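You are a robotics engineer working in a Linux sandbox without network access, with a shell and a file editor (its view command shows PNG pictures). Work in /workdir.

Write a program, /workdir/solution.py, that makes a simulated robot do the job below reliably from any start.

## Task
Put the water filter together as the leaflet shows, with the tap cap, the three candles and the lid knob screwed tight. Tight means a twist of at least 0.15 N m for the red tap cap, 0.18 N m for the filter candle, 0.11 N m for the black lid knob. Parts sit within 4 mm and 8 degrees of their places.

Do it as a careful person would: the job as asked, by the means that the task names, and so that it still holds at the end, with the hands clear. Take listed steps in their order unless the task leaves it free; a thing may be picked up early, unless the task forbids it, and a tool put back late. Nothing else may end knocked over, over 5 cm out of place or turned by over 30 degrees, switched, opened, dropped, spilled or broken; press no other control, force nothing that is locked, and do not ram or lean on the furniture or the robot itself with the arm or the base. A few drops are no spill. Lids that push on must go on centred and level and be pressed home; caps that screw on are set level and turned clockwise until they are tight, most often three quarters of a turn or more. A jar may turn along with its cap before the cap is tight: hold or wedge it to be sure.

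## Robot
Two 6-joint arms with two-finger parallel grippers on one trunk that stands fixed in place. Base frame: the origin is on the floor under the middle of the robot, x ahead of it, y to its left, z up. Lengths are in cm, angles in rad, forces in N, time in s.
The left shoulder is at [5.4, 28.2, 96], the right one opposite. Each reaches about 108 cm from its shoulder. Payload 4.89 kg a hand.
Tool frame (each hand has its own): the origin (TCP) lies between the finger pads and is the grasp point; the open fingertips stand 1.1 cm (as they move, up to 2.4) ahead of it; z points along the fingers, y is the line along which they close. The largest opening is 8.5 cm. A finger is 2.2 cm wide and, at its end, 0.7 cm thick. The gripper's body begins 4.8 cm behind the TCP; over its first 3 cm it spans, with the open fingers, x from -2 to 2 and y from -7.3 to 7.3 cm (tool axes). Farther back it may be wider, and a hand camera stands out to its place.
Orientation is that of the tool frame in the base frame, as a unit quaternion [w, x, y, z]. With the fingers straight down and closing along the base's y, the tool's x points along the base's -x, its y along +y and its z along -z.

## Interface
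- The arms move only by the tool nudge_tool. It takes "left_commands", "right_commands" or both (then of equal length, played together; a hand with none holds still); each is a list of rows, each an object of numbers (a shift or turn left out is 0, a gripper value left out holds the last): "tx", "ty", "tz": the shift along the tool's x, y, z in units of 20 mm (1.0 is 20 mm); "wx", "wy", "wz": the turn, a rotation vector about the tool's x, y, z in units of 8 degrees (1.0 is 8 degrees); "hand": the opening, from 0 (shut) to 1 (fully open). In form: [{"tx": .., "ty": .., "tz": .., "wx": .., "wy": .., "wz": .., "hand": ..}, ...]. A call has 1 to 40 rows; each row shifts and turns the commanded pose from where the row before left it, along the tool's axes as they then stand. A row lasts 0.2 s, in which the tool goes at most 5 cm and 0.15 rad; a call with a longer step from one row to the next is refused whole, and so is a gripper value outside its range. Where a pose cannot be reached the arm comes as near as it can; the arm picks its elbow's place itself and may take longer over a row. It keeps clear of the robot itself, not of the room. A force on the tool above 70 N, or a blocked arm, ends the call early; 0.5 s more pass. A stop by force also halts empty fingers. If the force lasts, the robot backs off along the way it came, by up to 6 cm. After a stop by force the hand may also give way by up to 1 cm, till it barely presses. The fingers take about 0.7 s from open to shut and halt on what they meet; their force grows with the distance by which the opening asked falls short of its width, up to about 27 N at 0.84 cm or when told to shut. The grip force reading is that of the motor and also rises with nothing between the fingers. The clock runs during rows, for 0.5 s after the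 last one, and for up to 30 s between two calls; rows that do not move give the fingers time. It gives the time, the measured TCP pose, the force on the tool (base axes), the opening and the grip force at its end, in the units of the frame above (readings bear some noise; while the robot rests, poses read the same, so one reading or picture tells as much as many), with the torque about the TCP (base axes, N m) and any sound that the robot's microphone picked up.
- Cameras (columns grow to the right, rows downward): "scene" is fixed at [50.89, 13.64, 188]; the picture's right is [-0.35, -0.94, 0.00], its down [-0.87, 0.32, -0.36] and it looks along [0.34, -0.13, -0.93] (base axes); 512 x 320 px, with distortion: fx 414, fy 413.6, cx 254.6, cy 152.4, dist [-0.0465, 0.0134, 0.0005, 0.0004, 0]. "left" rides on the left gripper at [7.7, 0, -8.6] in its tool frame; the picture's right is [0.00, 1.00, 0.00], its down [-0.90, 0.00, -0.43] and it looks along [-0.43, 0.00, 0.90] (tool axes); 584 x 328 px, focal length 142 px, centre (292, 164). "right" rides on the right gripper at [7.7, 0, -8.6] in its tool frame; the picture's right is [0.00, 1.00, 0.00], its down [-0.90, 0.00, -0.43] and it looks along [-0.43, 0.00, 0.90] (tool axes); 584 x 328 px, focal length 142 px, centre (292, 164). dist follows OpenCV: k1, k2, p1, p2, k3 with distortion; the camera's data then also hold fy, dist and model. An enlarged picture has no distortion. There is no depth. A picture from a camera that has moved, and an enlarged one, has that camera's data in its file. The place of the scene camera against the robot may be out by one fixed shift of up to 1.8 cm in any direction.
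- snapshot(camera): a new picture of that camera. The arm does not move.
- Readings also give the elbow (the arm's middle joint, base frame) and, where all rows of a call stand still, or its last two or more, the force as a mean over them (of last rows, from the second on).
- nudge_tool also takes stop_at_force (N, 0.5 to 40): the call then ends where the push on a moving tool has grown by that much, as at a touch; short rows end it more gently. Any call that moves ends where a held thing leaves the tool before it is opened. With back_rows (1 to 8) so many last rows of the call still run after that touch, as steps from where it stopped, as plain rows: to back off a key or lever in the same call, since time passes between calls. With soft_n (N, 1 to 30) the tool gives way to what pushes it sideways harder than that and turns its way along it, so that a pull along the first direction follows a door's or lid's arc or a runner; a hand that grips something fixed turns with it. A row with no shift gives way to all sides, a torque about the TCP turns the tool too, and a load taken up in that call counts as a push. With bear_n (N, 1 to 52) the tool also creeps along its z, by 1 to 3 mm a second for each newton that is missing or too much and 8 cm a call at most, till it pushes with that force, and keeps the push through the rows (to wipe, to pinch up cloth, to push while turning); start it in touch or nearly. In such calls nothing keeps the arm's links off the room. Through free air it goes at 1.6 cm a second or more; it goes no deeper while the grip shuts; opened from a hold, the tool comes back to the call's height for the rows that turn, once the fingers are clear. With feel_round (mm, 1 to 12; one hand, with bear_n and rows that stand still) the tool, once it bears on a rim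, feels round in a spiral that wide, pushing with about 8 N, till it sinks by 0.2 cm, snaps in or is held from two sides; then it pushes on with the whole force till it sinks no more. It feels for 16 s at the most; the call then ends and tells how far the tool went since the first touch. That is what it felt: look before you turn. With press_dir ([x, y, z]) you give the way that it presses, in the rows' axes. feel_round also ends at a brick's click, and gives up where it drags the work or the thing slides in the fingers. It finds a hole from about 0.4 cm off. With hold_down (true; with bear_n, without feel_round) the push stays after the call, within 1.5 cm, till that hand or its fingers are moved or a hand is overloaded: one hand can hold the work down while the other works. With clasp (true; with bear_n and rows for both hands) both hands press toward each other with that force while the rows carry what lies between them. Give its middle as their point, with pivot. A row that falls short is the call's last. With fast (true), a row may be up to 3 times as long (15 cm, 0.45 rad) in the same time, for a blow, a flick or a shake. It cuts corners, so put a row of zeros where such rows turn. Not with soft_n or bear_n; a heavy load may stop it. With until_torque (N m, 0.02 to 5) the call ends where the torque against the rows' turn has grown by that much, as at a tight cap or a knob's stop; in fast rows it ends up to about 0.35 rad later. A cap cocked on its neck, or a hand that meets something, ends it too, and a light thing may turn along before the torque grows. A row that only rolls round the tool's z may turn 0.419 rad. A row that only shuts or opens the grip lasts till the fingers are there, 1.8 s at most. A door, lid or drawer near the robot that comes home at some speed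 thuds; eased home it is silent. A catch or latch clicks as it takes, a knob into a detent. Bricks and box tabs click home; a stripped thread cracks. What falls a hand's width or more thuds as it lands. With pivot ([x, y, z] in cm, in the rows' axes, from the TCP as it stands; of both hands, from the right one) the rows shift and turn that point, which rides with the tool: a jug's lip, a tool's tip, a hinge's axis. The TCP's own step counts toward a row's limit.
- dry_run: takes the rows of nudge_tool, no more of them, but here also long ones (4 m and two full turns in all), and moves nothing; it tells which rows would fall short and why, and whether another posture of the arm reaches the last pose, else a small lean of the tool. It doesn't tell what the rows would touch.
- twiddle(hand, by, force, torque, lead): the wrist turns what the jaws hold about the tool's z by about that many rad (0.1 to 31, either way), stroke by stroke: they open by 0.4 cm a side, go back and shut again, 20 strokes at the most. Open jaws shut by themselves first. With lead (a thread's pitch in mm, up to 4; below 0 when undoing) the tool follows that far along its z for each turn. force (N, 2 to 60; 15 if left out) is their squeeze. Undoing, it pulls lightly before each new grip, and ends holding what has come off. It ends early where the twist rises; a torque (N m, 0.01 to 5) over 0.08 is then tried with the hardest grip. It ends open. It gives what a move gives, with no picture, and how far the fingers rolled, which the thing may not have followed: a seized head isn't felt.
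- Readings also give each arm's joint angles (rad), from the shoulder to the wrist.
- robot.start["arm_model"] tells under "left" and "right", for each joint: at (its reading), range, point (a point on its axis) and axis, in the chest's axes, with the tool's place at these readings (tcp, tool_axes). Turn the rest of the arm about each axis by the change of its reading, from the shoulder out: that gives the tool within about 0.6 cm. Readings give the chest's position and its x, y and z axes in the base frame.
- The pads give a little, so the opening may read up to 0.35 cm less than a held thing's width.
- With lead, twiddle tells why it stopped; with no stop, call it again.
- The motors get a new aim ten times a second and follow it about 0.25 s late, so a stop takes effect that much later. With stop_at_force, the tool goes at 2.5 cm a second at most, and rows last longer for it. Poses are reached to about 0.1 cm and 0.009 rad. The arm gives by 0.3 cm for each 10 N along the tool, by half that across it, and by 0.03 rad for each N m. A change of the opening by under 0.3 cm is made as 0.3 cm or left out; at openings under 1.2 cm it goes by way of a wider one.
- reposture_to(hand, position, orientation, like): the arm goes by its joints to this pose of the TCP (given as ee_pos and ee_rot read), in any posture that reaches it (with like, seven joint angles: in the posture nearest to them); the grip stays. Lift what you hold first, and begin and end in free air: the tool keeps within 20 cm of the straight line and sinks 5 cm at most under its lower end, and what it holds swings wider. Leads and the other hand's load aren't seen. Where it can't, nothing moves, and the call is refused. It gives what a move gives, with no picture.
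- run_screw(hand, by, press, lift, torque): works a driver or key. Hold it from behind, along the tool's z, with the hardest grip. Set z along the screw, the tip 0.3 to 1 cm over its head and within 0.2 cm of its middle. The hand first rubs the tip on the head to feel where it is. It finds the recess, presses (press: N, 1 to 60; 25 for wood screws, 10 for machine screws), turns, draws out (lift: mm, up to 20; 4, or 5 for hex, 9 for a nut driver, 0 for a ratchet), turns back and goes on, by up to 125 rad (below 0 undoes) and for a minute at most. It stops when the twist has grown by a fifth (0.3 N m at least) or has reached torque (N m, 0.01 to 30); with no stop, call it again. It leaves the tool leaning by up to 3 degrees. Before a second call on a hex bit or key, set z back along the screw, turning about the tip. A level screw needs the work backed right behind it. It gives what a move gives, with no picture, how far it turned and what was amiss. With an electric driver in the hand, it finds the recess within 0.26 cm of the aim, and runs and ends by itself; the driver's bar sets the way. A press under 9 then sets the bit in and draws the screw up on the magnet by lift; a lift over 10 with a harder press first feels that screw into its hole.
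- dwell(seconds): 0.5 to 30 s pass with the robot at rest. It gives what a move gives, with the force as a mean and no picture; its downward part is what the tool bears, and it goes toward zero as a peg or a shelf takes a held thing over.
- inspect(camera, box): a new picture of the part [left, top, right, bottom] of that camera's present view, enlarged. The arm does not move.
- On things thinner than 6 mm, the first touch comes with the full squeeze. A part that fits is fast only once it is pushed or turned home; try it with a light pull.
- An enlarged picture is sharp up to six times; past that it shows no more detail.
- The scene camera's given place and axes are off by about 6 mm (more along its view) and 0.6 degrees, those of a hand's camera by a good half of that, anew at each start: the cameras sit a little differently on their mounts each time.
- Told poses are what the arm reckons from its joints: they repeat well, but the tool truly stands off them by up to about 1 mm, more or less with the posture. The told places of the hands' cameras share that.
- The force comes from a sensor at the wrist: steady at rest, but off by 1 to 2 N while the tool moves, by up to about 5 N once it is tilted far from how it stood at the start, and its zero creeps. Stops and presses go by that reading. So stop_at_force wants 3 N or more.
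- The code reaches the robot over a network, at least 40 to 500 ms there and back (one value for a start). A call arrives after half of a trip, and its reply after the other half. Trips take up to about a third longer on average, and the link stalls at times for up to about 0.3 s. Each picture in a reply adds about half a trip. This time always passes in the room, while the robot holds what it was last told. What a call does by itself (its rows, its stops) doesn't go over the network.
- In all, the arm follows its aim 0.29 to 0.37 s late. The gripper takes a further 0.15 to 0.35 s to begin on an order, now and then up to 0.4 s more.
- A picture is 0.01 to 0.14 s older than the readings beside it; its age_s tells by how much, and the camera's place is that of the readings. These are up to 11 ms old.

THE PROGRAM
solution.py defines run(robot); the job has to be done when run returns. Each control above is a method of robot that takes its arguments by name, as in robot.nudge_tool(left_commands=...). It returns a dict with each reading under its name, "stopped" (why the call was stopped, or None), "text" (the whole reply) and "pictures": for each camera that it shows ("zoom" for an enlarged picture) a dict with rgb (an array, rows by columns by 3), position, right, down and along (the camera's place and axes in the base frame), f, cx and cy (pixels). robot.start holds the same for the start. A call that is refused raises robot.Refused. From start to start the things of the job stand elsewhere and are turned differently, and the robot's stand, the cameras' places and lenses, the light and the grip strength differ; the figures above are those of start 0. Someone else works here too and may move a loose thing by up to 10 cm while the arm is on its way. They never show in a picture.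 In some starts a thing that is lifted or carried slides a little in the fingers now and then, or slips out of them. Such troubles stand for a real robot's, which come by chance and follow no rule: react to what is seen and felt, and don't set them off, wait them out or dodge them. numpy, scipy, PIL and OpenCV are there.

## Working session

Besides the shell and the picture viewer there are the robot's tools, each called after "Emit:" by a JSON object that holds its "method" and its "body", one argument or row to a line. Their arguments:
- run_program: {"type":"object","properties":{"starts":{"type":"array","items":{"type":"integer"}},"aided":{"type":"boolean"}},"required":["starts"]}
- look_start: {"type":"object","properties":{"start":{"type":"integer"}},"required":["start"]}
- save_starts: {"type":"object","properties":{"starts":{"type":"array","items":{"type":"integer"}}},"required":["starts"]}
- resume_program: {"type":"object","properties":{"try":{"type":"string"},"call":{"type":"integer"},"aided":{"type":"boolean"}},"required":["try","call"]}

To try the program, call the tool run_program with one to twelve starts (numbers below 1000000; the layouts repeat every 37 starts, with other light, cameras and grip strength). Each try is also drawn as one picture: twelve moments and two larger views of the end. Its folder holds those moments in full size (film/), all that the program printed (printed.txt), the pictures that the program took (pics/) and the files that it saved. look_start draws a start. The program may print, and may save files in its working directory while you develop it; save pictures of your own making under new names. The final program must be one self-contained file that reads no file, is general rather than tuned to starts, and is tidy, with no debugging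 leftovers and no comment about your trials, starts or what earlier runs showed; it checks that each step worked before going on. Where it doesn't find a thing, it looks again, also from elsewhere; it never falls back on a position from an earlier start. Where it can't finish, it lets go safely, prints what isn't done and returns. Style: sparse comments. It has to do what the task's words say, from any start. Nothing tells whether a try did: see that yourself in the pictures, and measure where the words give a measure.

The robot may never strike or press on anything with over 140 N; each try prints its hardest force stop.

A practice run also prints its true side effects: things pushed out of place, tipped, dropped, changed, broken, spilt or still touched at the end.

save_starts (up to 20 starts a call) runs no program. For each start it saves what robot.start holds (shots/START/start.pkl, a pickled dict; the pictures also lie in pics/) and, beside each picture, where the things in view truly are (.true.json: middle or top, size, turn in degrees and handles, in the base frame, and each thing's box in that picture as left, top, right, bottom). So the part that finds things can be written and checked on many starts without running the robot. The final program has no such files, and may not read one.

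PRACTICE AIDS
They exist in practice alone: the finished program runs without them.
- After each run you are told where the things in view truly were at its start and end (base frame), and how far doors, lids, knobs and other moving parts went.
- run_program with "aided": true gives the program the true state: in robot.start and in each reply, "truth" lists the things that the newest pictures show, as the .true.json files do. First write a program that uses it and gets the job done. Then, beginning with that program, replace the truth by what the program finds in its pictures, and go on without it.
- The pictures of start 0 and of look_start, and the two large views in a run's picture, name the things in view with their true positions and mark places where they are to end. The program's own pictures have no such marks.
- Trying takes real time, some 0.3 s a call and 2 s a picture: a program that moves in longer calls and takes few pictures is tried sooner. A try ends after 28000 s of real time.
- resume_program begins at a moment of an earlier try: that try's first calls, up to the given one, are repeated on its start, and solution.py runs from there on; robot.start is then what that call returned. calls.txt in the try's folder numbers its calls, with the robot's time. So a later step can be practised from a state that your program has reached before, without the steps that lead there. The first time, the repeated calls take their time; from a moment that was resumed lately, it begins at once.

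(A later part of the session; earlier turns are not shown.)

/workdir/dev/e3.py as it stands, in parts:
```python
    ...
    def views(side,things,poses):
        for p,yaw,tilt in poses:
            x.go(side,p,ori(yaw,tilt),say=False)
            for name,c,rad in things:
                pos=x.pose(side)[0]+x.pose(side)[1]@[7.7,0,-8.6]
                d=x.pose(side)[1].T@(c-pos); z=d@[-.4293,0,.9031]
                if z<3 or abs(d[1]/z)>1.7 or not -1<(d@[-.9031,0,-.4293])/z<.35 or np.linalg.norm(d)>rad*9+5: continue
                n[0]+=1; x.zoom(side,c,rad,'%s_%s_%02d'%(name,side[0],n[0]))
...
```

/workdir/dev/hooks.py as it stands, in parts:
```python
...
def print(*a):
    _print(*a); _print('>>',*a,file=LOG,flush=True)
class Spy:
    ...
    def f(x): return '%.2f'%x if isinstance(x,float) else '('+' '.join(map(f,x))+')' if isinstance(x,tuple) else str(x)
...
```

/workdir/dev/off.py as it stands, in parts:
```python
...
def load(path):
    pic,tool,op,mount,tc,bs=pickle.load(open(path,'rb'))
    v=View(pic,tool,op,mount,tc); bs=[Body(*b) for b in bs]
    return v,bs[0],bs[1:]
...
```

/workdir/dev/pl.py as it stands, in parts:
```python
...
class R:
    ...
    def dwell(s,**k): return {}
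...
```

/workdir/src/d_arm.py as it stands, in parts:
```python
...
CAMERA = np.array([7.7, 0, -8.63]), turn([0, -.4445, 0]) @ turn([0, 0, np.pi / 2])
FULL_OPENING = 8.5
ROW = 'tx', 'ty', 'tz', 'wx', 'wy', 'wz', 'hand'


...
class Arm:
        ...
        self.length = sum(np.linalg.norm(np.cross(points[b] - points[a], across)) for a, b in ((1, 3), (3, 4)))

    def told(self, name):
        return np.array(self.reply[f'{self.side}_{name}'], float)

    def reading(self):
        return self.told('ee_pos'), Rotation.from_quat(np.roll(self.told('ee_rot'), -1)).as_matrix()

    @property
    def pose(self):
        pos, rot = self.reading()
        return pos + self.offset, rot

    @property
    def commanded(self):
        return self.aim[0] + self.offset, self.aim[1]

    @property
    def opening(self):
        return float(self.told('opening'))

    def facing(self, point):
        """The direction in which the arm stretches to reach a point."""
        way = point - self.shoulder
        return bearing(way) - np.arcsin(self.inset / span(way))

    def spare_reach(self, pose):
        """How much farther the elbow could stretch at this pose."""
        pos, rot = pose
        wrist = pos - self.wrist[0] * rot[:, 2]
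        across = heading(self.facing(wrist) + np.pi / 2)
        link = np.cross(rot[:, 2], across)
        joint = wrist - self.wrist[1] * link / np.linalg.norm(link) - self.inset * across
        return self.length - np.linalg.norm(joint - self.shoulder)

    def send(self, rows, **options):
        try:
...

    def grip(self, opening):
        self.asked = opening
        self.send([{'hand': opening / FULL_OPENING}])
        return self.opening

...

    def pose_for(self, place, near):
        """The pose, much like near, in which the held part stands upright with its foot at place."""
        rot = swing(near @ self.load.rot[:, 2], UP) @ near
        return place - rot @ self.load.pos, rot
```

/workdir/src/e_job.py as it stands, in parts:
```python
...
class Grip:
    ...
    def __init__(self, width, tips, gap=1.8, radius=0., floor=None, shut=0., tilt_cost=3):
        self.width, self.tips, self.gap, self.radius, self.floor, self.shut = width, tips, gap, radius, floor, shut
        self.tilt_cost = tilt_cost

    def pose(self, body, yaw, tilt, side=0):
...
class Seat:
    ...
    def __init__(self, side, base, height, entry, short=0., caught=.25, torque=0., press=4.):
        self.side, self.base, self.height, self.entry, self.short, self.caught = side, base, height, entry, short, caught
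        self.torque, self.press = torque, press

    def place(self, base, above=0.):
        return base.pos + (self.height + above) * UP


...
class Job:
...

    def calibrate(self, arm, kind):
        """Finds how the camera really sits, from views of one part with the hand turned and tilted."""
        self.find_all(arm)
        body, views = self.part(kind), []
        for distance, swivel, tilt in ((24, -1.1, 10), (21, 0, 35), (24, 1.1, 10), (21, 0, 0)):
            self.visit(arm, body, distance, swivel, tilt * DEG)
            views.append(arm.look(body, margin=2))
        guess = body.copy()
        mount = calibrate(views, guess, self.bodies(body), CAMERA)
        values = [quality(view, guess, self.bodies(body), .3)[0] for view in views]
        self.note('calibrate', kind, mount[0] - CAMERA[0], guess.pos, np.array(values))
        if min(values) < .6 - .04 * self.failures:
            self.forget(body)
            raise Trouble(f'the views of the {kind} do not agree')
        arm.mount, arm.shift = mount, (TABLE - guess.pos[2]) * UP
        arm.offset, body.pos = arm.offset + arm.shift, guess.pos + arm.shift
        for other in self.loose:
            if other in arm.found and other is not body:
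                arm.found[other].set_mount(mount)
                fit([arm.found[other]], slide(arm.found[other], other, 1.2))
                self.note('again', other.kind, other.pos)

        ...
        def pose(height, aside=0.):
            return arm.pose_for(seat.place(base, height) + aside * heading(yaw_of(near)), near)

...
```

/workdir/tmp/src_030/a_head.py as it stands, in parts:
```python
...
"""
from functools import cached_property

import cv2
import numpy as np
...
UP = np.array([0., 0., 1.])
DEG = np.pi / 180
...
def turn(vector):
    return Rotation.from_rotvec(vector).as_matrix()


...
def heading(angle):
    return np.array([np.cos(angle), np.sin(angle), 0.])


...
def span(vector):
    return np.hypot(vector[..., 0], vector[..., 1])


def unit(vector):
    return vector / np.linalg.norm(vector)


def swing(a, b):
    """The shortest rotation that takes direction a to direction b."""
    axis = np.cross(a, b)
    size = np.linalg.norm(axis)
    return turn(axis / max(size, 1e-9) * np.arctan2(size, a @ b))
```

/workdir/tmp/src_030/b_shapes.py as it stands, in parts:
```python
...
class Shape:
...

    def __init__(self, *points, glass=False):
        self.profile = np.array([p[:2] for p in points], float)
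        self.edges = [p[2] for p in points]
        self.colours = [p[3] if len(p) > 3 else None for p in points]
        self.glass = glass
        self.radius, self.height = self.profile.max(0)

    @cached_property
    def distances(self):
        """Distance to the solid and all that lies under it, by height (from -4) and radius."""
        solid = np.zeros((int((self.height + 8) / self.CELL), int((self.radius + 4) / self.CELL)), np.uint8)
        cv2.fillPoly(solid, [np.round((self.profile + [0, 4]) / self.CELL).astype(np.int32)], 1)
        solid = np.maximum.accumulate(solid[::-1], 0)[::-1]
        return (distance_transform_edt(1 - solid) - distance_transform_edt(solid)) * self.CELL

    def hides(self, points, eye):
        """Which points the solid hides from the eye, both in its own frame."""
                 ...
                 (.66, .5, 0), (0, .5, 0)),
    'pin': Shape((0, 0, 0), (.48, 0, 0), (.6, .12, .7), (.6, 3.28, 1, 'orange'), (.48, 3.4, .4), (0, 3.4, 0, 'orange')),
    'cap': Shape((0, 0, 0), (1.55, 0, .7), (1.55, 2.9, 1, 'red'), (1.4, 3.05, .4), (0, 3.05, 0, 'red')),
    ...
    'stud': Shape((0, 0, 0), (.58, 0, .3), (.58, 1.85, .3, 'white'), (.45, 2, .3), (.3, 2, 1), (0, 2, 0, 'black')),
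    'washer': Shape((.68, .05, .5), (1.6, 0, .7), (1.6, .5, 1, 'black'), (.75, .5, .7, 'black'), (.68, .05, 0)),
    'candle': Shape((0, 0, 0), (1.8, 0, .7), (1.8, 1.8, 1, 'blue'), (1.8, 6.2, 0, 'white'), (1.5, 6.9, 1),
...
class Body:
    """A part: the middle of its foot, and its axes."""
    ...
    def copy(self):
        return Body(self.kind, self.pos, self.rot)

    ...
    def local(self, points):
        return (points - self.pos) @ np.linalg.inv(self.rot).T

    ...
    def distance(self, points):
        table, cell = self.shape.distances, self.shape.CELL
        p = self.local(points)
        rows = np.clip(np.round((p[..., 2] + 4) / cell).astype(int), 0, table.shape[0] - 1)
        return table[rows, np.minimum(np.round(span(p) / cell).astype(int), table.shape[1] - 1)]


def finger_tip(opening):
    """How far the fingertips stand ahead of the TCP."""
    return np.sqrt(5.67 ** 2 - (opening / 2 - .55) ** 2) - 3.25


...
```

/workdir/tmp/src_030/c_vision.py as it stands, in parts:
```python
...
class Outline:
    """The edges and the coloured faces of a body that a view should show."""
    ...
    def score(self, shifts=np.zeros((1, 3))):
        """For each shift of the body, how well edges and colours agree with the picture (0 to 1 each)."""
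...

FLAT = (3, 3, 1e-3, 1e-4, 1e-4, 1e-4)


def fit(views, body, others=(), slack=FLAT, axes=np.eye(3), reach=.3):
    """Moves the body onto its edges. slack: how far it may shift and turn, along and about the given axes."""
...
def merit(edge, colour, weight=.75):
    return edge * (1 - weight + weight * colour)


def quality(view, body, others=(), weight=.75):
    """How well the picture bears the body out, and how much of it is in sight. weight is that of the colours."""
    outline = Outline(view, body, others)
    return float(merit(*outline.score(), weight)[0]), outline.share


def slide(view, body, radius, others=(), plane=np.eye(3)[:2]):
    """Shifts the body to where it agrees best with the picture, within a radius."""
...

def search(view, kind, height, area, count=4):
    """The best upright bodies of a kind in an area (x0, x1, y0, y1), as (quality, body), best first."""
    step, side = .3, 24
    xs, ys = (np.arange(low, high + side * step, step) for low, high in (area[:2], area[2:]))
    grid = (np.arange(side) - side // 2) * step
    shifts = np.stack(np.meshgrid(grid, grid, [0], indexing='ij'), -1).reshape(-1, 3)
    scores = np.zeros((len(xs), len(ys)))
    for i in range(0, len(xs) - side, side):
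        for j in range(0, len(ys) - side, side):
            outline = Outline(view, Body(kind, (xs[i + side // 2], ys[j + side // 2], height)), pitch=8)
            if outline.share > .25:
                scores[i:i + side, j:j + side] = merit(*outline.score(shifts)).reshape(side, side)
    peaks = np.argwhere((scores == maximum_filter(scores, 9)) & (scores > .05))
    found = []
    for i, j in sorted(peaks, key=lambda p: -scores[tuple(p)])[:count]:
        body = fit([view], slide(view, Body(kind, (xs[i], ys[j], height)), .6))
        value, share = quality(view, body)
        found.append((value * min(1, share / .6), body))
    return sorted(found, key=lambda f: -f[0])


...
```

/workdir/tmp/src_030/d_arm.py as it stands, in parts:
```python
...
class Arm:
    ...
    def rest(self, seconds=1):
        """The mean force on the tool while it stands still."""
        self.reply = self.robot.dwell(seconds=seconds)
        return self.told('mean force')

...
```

```bash
cd /workdir && for f in runs/0[23]*/log.txt; do if grep -q "left the tool\|slipped\|slid in" $f; then echo "== $f"; grep -B4 -A6 "left the tool\|slipped\|slid in" $f | cut -c1-170 | head -24; fi; done | head -150; python3 - <<'E'
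import pickle,glob
s=pickle.load(open(sorted(glob.glob('/workdir/shots/*/start.pkl'))[0],'rb'))
print(s['arm_model']['right'])
E
```

```text
== runs/027_start4/log.txt
116 measure plate [93.33 17.95 74.  ] lean 0.0 0.91 0.84 [ 0.01 -0.   -0.  ]
119 measure plate [93.34 17.92 74.  ] lean 0.0 0.87 0.77 [ 0.01 -0.02 -0.  ]
120 width 0.53 21.2
122 load plate [93.35 18.12 74.15] lean 1.3 0.88 0.71 [-0.07  0.13  1.41]
>>    [124 nudge_tool] stopped in row 5 (left hand): the held thing left the tool; the commanded pose is now the measured one
>> plate: stopped in row 5 (left hand): the held thing left the tool; the commanded pose is now the measured one
== state 03_126 call 126 t 246
129 found plate [92.89 17.51 74.  ] 0.96
131 measure tank [85.58 -3.46 74.  ] lean 0.0 0.66 0.94 [-0.02 -0.03  0.  ]
133 measure plate [92.81 17.44 74.  ] lean 0.0 0.85 1.00 [-0.08 -0.07 -0.  ]
134 plan plate 1.67 [ 3. 16.  0.] 1
136 measure plate [92.79 17.42 74.  ] lean 0.0 0.89 0.84 [-0.02 -0.02  0.  ]
== runs/028_start16/log.txt
155 measure stud [89.23 -2.95 87.  ] lean 0.0 0.58 1.00 [-0.05 -0.1   0.  ]
157 over [-0.05  0.08  2.33]
158 down 4 [ 0.06 -0.01  1.77]
160 load washer [87.85 -2.91 92.82] lean 0.1 0.34 0.97 [ 1.04  0.   -1.  ]
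>> washer: the washer has slid in the fingers
== state 04_164 call 164 t 274
167 found washer [92.12 36.   75.3 ] 0.57
169 measure plate [85.2  -2.92 85.7 ] lean 0.0 0.78 1.00 [-0.06 -0.   -0.  ]
170 measure stud [89.21 -2.85 87.  ] lean 0.0 0.75 1.00 [0.05 0.1  0.  ]
170 plan washer 2.42 [-27.  -0.  40.] 0
172 measure washer [92.02 35.68 75.3 ] lean 0.0 0.78 1.00 [-0.1  -0.31 -0.  ]
--
182 measure stud [89.23 -2.93 87.  ] lean 0.0 0.65 1.00 [ 0.02 -0.08  0.  ]
184 over [-0.    0.    2.28]
185 down 4 [ 0.01 -0.01  1.88]
187 load washer [89.02 -2.96 92.83] lean 1.8 0.36 0.80 [ 0.18 -0.   -0.14]
>> washer: the washer has slid in the fingers
== state 04_191 call 191 t 318
194 found washer [91.96 36.11 75.3 ] 0.58
196 measure plate [85.26 -2.93 85.7 ] lean 0.0 0.78 1.00 [ 0.06 -0.01  0.  ]
197 measure stud [89.29 -2.87 87.  ] lean 0.0 0.74 1.00 [-0.    0.07  0.  ]
197 plan washer 2.42 [-27.  -0.  40.] 0
199 measure washer [91.85 35.79 75.3 ] lean 0.0 0.80 1.00 [-0.11 -0.31 -0.  ]
--
== runs/031_start18/log.txt
515 measure sieve [ 94.61 -22.48  74.  ] lean 0.0 0.90 0.85 [-0.01  0.01 -0.  ]
519 measure sieve [ 94.6  -22.46  74.  ] lean 0.0 0.88 0.66 [-0.01  0.02 -0.  ]
520 width 1.60 39.4
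522 load sieve [ 94.57 -22.46  75.43] lean 0.4 0.87 0.64 [-0.    0.04  0.04]
>>    [523 nudge_tool] stopped in row 6 (right hand): the held thing left the tool; the commanded pose is now the measured one
>> Setback: stopped in row 6 (right hand): the held thing left the tool; the commanded pose is now the measured one.
528 found sieve [ 93.78 -21.22  74.  ] 0.95
530 measure upper tank [83.32 -3.09 87.88] lean 0.0 0.57 0.82 [-0.03 -0.01 -0.  ]
530 plan sieve 0.26 [ 5. 18.  5.] 0
532 around lid 0.52 0.37
532 around knob 0.78 1.00
533 measure sieve [ 93.77 -21.13  74.  ] lean 0.0 0.90 0.85 [-0.01  0.1  -0.  ]
== runs/032_start40/log.txt
241 measure washer [109.66  34.46  75.3 ] lean 0.0 0.81 1.00 [-0.21  0.07 -0.  ]
244 measure washer [109.67  34.47  75.3 ] lean 0.0 0.79 1.00 [ 0.01  0.01 -0.  ]
245 width 2.72 14.6
247 load washer [109.74  34.48  76.69] lean 0.2 0.72 0.79 [-0.05  0.01  0.06]
>>    [248 nudge_tool] heard: thud | stopped in row 16 (left hand): the held thing left the tool; the commanded pose is now the measured one
>> Setback: stopped in row 16 (left hand): the held thing left the tool; the commanded pose is now the measured one.
273 measure plate [84.6  -3.38 85.7 ] lean 0.0 0.78 1.00 [-0.01  0.02  0.  ]
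274 measure stud [82.27 -6.64 87.  ] lean 0.0 0.85 1.00 [-0.02  0.01  0.  ]
>> Setback: cannot find the washer.
299 measure plate [84.61 -3.42 85.7 ] lean 0.0 0.76 1.00 [ 0.01 -0.03  0.  ]
300 measure stud [82.28 -6.68 87.  ] lean 0.0 0.88 1.00 [ 0.   -0.01  0.  ]
>> Setback: cannot find the washer.
== runs/032_start42/log.txt
165 measure plate [97.76 16.67 74.  ] lean 0.0 0.87 0.88 [ 0.01  0.   -0.  ]
168 measure plate [97.76 16.66 74.  ] lean 0.0 0.82 0.79 [-0.01 -0.01 -0.  ]
169 width 0.56 41.1
171 load plate [97.81 16.73 75.52] lean 0.2 0.83 0.72 [-0.07  0.07  0.01]
>>    [172 nudge_tool] stopped in row 9 (left hand): the held thing left the tool; the commanded pose is now the measured one
>> Setback: stopped in row 9 (left hand): the held thing left the tool; the commanded pose is now the measured one.
177 found plate [95.22 21.36 74.  ] 0.96
179 measure tank [86.24 -3.64 74.  ] lean 0.0 0.64 0.94 [-0.03  0.    0.  ]
181 measure plate [95.23 21.31 74.  ] lean 0.0 0.84 1.00 [ 0.   -0.05  0.  ]
182 plan plate 0.83 [15. 52.  0.] 1
184 around ring 0.97 0.39
184 around lid 0.96 0.36
== runs/032_start44/log.txt
398 measure candle [ 82.13 -32.44  74.  ] lean 0.0 0.84 1.00 [-0.01  0.05 -0.  ]
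402 measure candle [ 82.12 -32.47  74.  ] lean 0.0 0.82 1.00 [-0.01 -0.02 -0.  ]
403 width 3.56 25.1
405 load candle [ 82.08 -32.5   75.4 ] lean 0.3 0.79 0.92 [-0.    0.02  0.02]
>>    [406 nudge_tool] stopped in row 6 (right hand): the held thing left the tool; the commanded pose is now the measured one
>> Setback: stopped in row 6 (right hand): the held thing left the tool; the commanded pose is now the measured one.
418 found candle [124.51 -42.64  74.  ] 0.44
420 measure plate [87.47 -3.19 85.7 ] lean 0.0 0.79 0.82 [-0.03  0.01 -0.  ]
421 measure stud [85.01 -6.34 87.  ] lean 0.0 0.76 1.00 [ 0.   -0.01  0.  ]
>> Setback: cannot reach the candle.
433 found candle [124.58 -42.65  74.  ] 0.44
435 measure plate [87.5  -3.19 85.7 ] lean 0.0 0.78 0.82 [ 0.03  0.   -0.  ]
== runs/035_start12/log.txt
>> candle  tank -98 plate -103 andle -94
>> candle grip 23 fz 5 0:-0 -3:34 -7:43 -11:42 -15:50 -19:49 -23:42 -27:45 |  tank -98 plate -111 andle -104
>> candle grip 21 fz 7 0:6 -4:29 -8:34 -11:36 -16:43 -20:47 -24:33 -27:45 |  tank -101 plate -118 andle -112
>> candle grip 22 fz 6 0:-0 -4:24 -8:22 -11:23 -16:16 -20:32 -23:40 -28:23 |  tank -102 plate -123 andle -119
>>    [371 nudge_tool] stopped in row 1 (right hand): the held thing left the tool; the commanded pose is now the measured one
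>> candle grip 17 fz 1 -0:-11 4:-24 8:-28 12:-15 16:-16 20:-12 21:-4 28:-2 |  tank -106 plate -152 andle -147
377 measure candle [89.26 -4.13 87.52] lean 0.0 0.11 1.00 [ 0.04 -0.07  0.02]
>> Setback: the candle does not sit in its place.
380 onseat candle [88.48 -2.84 89.14] lean 0.0 0.05 1.00 [-0.92  1.08  1.64]
406 measure plate [85.31 -3.78 85.7 ] lean 0.0 0.75 1.00 [-0.13 -0.27 -0.  ]
407 measure stud [89.61 -4.97 87.  ] lean 0.0 0.15 0.92 [ 0.33 -0.78 -0.  ]
{'at': [0.1508, 0.11397, 0.0, 1.6893, 1.80362, 1.57045, 0.15237], 'range': [[-2.96706, 2.96706], [-1.65806, 1.95477], [0.0, 0.0], [0.03491, 2.86234], [-1.15192, 4.76475], [-2.96706, 2.96706], [-3.05433, 3.05433]], 'point': [[6.0, -42.0, 0.0], [3.93, -28.36, 0.0], [3.93, -28.36, 0.0], [10.68, -40.58, 42.22], [48.39, -34.85, 33.19], [46.48, -22.3, 33.19], [56.37, -20.79, 23.19]], 'axis': [[0.0, 0.0, 1.0], [-0.1502, 0.9887, 0.0], [0.0, 0.0, 0.0], [-0.1502, 0.9887, 0.0], [0.1502, -0.9887, 0.0], [-0.9887, -0.1502, -0.0003], [0.0002, 0.0005, -1.0]], 'slides': [False, False, False, False, False, False, False], 'tcp': [56.37, -20.78, 8.99], 'tool_axes': [[-1.0, 0.0015, -0.0002], [0.0015, 1.0, 0.0005], [0.0002, 0.0005, -1.0]]}
```

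```bash
cd /workdir && ls runs/032_start44/ | head -20; ls runs/032_start44/pics | tail -12; cat shots/0/pics/*scene*.true.json 2>/dev/null | head -c 2500; ls shots | head -40
```

```text
calls.txt
film
film.png
log.txt
pics
printed.txt
solution.py
state_00_032.pkl
state_01_054.pkl
state_02_125.pkl
state_03_155.pkl
state_04_183.pkl
state_05_205.pkl
state_06_228.pkl
state_07_249.pkl
state_08_321.pkl
state_09_392.pkl
v031.pkl
v031_measure_tank.jpg
v034.pkl
526_zoom.json
526_zoom.png
527_zoom.json
527_zoom.png
530_zoom.json
530_zoom.png
531_zoom.json
531_zoom.png
533_zoom.json
533_zoom.png
534_zoom.json
534_zoom.png
{"time_s": 0.0, "things": [{"name": "steel lower tank", "centre": [85.5, -2.3, 80.2], "size": [16.0, 21.0, 12.5], "yaw": -93.0, "tilt": 0, "foot_top_z": [74.0, 86.5], "box": [241, 127, 299, 209]}, {"name": "orange valve pin", "centre": [68.8, -12.5, 75.7], "size": [1.2, 1.2, 3.4], "yaw": -77.0, "tilt": 0, "foot_top_z": [74.0, 77.4], "box": [326, 215, 332, 222]}, {"name": "mineral cartridge", "centre": [70.5, -31.2, 77.4], "size": [4.5, 4.5, 6.8], "yaw": -113.0, "tilt": 0, "foot_top_z": [74.0, 80.7], "box": [378, 177, 401, 199]}, {"name": "candle plate", "centre": [93.1, 17.5, 75.6], "size": [15.8, 15.8, 3.3], "yaw": -85.0, "tilt": 0, "foot_top_z": [74.0, 77.3], "box": [169, 149, 225, 203]}, {"name": "black washer", "centre": [105.7, 37.7, 75.5], "size": [3.2, 3.0, 0.5], "yaw": -69.0, "tilt": 0, "foot_top_z": [75.3, 75.8], "box": [111, 153, 123, 164]}, {"name": "black washer", "centre": [99.6, 35.4, 75.5], "size": [3.2, 3.0, 0.5], "yaw": -69.0, "tilt": 0, "foot_top_z": [75.3, 75.8], "box": [124, 170, 135, 181]}, {"name": "black washer", "centre": [93.5, 33.1, 75.5], "size": [3.2, 3.0, 0.5], "yaw": -69.0, "tilt": 0, "foot_top_z": [75.3, 75.8], "box": [137, 186, 149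, 197]}, {"name": "yellow sealing ring", "centre": [73.3, 41.2, 74.4], "size": [15.8, 15.8, 0.9], "yaw": -98.0, "tilt": 0, "foot_top_z": [74.0, 74.9], "box": [103, 255, 120, 300]}, {"name": "clear upper tank", "centre": [75.5, -43.8, 79.0], "size": [15.0, 15.0, 10.0], "yaw": -91.0, "tilt": 0, "foot_top_z": [74.0, 84.0], "box": [391, 123, 458, 186]}, {"name": "blue sieve", "centre": [95.6, -20.2, 74.9], "size": [15.6, 15.6, 1.8], "yaw": -90.0, "tilt": 0, "foot_top_z": [74.0, 75.8], "box": [289, 101, 342, 150]}, {"name": "steel lid", "centre": [70.0, 17.1, 76.1], "size": [15.6, 15.6, 4.2], "yaw": -87.0, "tilt": 0, "foot_top_z": [74.0, 78.2], "box": [195, 223, 254, 283]}, {"name": "red tap cap", "centre": [66.9, -21.1, 75.5], "size": [3.1, 3.1, 3.0], "yaw": -102.0, "tilt": 0, "foot_top_z": [74.0, 77.0], "box": [354, 207, 368, 221]}, {"name": "filter candle", "centre": [73.8, -15.4, 77.6], "size": [3.6, 3.5, 7.2], "yaw": -83.0, "tilt": 0, "foot_top_z": [74.0, 81.2], "box": [324, 187, 341, 205]}, {"name": "filter candle", "centre": [82.9, -22.4, 77.6], "size": [3.6, 3.5, 7.2], "yaw": -122.0, "tilt": 0, "foot_top_z": [74.0, 81.2], "box": [333, 149, 350, 168]}, {"name": "filter candle", "centre": [75.5, -23.9, 77.6], "size": [3.6, 3.5, 7.2], "yaw": -96.0, "tilt": 0, "foot_top_z": [74.0, 81.2], "box": [3490
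1
10
11
12
13
14
15
16
17
18
19
2
3
4
5
6
7
8
9
```

```bash
cd /workdir && cp -r src tmp/src_035 && python3 - <<'E'
import re
def sub(path, old, new, count=1):
    s=open(path).read()
    assert s.count(old)>=1, (path, old)
    assert count!=1 or s.count(old)==1, (path, old, s.count(old))
    open(path,'w').write(s.replace(old,new))
B='src/b_shapes.py'; C='src/c_vision.py'; D='src/d_arm.py'; J='src/e_job.py'
# ---- shapes
sub(B,"""    def __init__(self, *points, glass=False):""","""    def __init__(self, *points, glass=False, reversible=False):""")
sub(B,"""        self.glass = glass
""","""        self.glass, self.reversible = glass, reversible
""")
sub(B,"""    @cached_property
    def distances(self):""","""    @property
    def small(self):
        return self.radius < 3

    @cached_property
    def postures(self):
        \"\"\"The ways in which it may come to rest.\"\"\"
        sides = [turn(a * DEG * UP) @ turn([0, np.pi / 2, 0]) for a in range(0, 180 if self.reversible else 360, 20)]
        return [np.eye(3)] + (sides + [turn([0, np.pi, 0])] * (not self.reversible)) * self.small

    @cached_property
    def distances(self):""")
sub(B,"""(.48, 3.4, .4), (0, 3.4, 0, 'orange')),""","""(.48, 3.4, .4), (0, 3.4, 0, 'orange'),
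                 reversible=True),""")
sub(B,"""(.75, .5, .7, 'black'), (.68, .05, 0)),""","""(.75, .5, .7, 'black'), (.68, .05, 0),
                    reversible=True),""")
sub(B,"""    @property
    def top(self):
        return self.pos[2] + self.shape.height

    @property
    def lean(self):
        return np.arccos(np.clip(self.rot[2, 2], -1, 1))
""","""    @property
    def top(self):
        return self.pos[2] + max(self.rot[2, 2], 0) * self.shape.height + span(self.rot[:, 2]) * self.shape.radius

    @property
    def bottom(self):
        return 2 * self.middle[2] - self.top

    @property
    def spread(self):
        \"\"\"How far it stands out sideways from its middle.\"\"\"
        return np.hypot(self.shape.radius, span(self.rot[:, 2]) * self.shape.height / 2)

    @property
    def lean(self):
        return np.arccos(np.clip(self.rot[2, 2], -1, 1))

    @property
    def fallen(self):
        return self.shape.small and self.rot[2, 2] < .7
""")
sub(B,"""        p = self.local(points)
        rows =""","""        p = self.local(points)
        if self.fallen:
            return np.maximum(span(p) - self.shape.radius, np.maximum(-p[..., 2], p[..., 2] - self.shape.height))
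        rows =""")
sub(B,"""def finger_tip(opening):""","""def resting(kind, place, rot):
    \"\"\"A body that lies on a surface, with its middle over place.\"\"\"
    body = Body(kind, place, rot)
    body.pos += place - np.r_[body.middle[:2], body.bottom]
    return body


def finger_tip(opening):""")
# ---- vision
sub(C,"""FLAT = (3, 3, 1e-3, 1e-4, 1e-4, 1e-4)
""","""FLAT = (3, 3, 1e-3, 1e-4, 1e-4, .5)
FREE = (3, 3, 3, .3, .3, .5)
""")
s=open(C).read()
a=s.index('def search('); b=s.index('def calibrate(')
s=s[:a]+'''def search(view, kind, ground, area, count=4, postures=(np.eye(3),)):
    """The best bodies of a kind in an area (x0, x1, y0, y1), as (quality, body), best first.

    ground gives the height of the surface at any places.
    """
    step, side = .3, 24
    xs, ys = (low + step * np.arange(np.ceil((high - low) / step / side) * side) for low, high in (area[:2], area[2:]))
    places = np.stack(np.meshgrid(xs, ys, 0, indexing='ij'), -1)[:, :, 0]
    places[..., 2] = ground(places)
    scores = np.zeros((len(postures), len(xs), len(ys)))
    for k, i, j in product(range(len(postures)), range(0, len(xs), side), range(0, len(ys), side)):
        tile, centre = places[i:i + side, j:j + side], places[i + side // 2, j + side // 2]
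        outline = Outline(view, resting(kind, centre, postures[k]), pitch=8)
        if outline.share > .25:
            scores[k, i:i + side, j:j + side] = merit(*outline.score(tile.reshape(-1, 3) - centre)).reshape(side, side)
    best = scores.max(0)
    peaks = np.argwhere((best == maximum_filter(best, 9)) & (best > .05))
    found = []
    for i, j in sorted(peaks, key=lambda p: -best[tuple(p)])[:count]:
        body = fit([view], slide(view, resting(kind, places[i, j], postures[scores[:, i, j].argmax()]), .6))
        value, share = quality(view, body)
        found.append((value * min(1, share / .6), body))
    return sorted(found, key=lambda f: -f[0])


def locate(views, body, others):
    """The body as two pictures have it, as (quality, body): level as it is, unless it fits clearly better otherwise."""
    found = []
    for first, second in (views, views[::-1]):
        level = slide(first, body.copy(), 2.5, others)
        lifted = slide(second, level.copy(), 3, others, np.array([unit(level.middle - first.eye), np.zeros(3)]))
        for guess, slack, doubt in ((level, FLAT, 0), (lifted, FREE, .04)):
            values, shares = np.transpose([quality(view, fit(views, guess, others, slack), others) for view in views])
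            found.append((values @ shares / max(shares.sum(), .8) - doubt, guess))
    return max(found, key=lambda f: f[0])


'''+s[b:]
open(C,'w').write(s)
sub(C,"""            values, shares = np.transpose([quality(view, fit(views, guess, others, slack), others) for view in views])
""","""            fit(views, guess, others, slack)
            values, shares = np.transpose([quality(view, guess, others) for view in views])
""")
sub('src/a_head.py',"from functools import cached_property\n","from functools import cached_property\nfrom itertools import product\n")
# ---- arm
sub(D,"""FULL_OPENING = 8.5
""","""FULL_OPENING = 8.5
JOINT_HOUSING = np.array([5.5 * heading(a * np.pi / 4) - 3 * UP for a in range(8)] + [-6 * UP])
""")
sub(D,'''    def spare_reach(self, pose):
        """How much farther the elbow could stretch at this pose."""
        pos, rot = pose
        wrist = pos - self.wrist[0] * rot[:, 2]
        across = heading(self.facing(wrist) + np.pi / 2)
        link = np.cross(rot[:, 2], across)
        joint = wrist - self.wrist[1] * link / np.linalg.norm(link) - self.inset * across
        return self.length - np.linalg.norm(joint - self.shoulder)
''','''    def wrist_joints(self, pose):
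        pos, rot = pose
        last = pos - self.wrist[0] * rot[:, 2]
        across = heading(self.facing(last) + np.pi / 2)
        middle = last - self.wrist[1] * unit(np.cross(rot[:, 2], across))
        return np.array([middle - self.inset * across, middle, last])

    def spare_reach(self, pose):
        """How much farther the elbow could stretch at this pose."""
        return self.length - np.linalg.norm(self.wrist_joints(pose)[0] - self.shoulder)

    def placed(self, points, pose):
        """Where points of the hand, and the underside of the wrist, stand at a pose."""
        return np.vstack([points @ pose[1].T + pose[0], *(joint + JOINT_HOUSING for joint in self.wrist_joints(pose))])
''')
sub(D,'''    def grip(self, opening):''','''    def twist(self, centre):
        """The torque on the resting hand about an upright axis, in N m."""
        torques = []
        for _ in range(4):
            self.reply = self.robot.dwell(seconds=.5)
            torques.append(self.told('ft_torque') + np.cross(self.pose[0] - centre, self.told('mean force')) / 100)
        self.torques = np.array(torques)[:, 2]
        return np.mean(torques, 0)[2]

    def grip(self, opening):''')
sub(D,'''    def pose_for(self, place, near):
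        """The pose, much like near, in which the held part stands upright with its foot at place."""
        rot = swing(near @ self.load.rot[:, 2], UP) @ near''','''    def pose_for(self, place, near, axis=UP):
        """The pose, much like near, in which the held part has its foot at place and stands along axis."""
        rot = swing(near @ self.load.rot[:, 2], axis) @ near''')
E
grep -n "FLAT" src/*.py
```

```text
src/c_vision.py:173:FLAT = (3, 3, 1e-3, 1e-4, 1e-4, .5)
src/c_vision.py:177:def fit(views, body, others=(), slack=FLAT, axes=np.eye(3), reach=.3):
src/c_vision.py:257:        for guess, slack, doubt in ((level, FLAT, 0), (lifted, FREE, .04)):
src/c_vision.py:271:            seen = body if reach is not None else fit([view], slide(view, body.copy(), 3, others), others, (3, 3, 1) + FLAT[3:])
src/e_job.py:232:    def measure(self, arm, body, radius=1., slack=FLAT, least_share=.2, held=False):
src/e_job.py:492:                if self.measure(arm, body, .4, (.5, .5, .5) + FLAT[3:], held=True):
```

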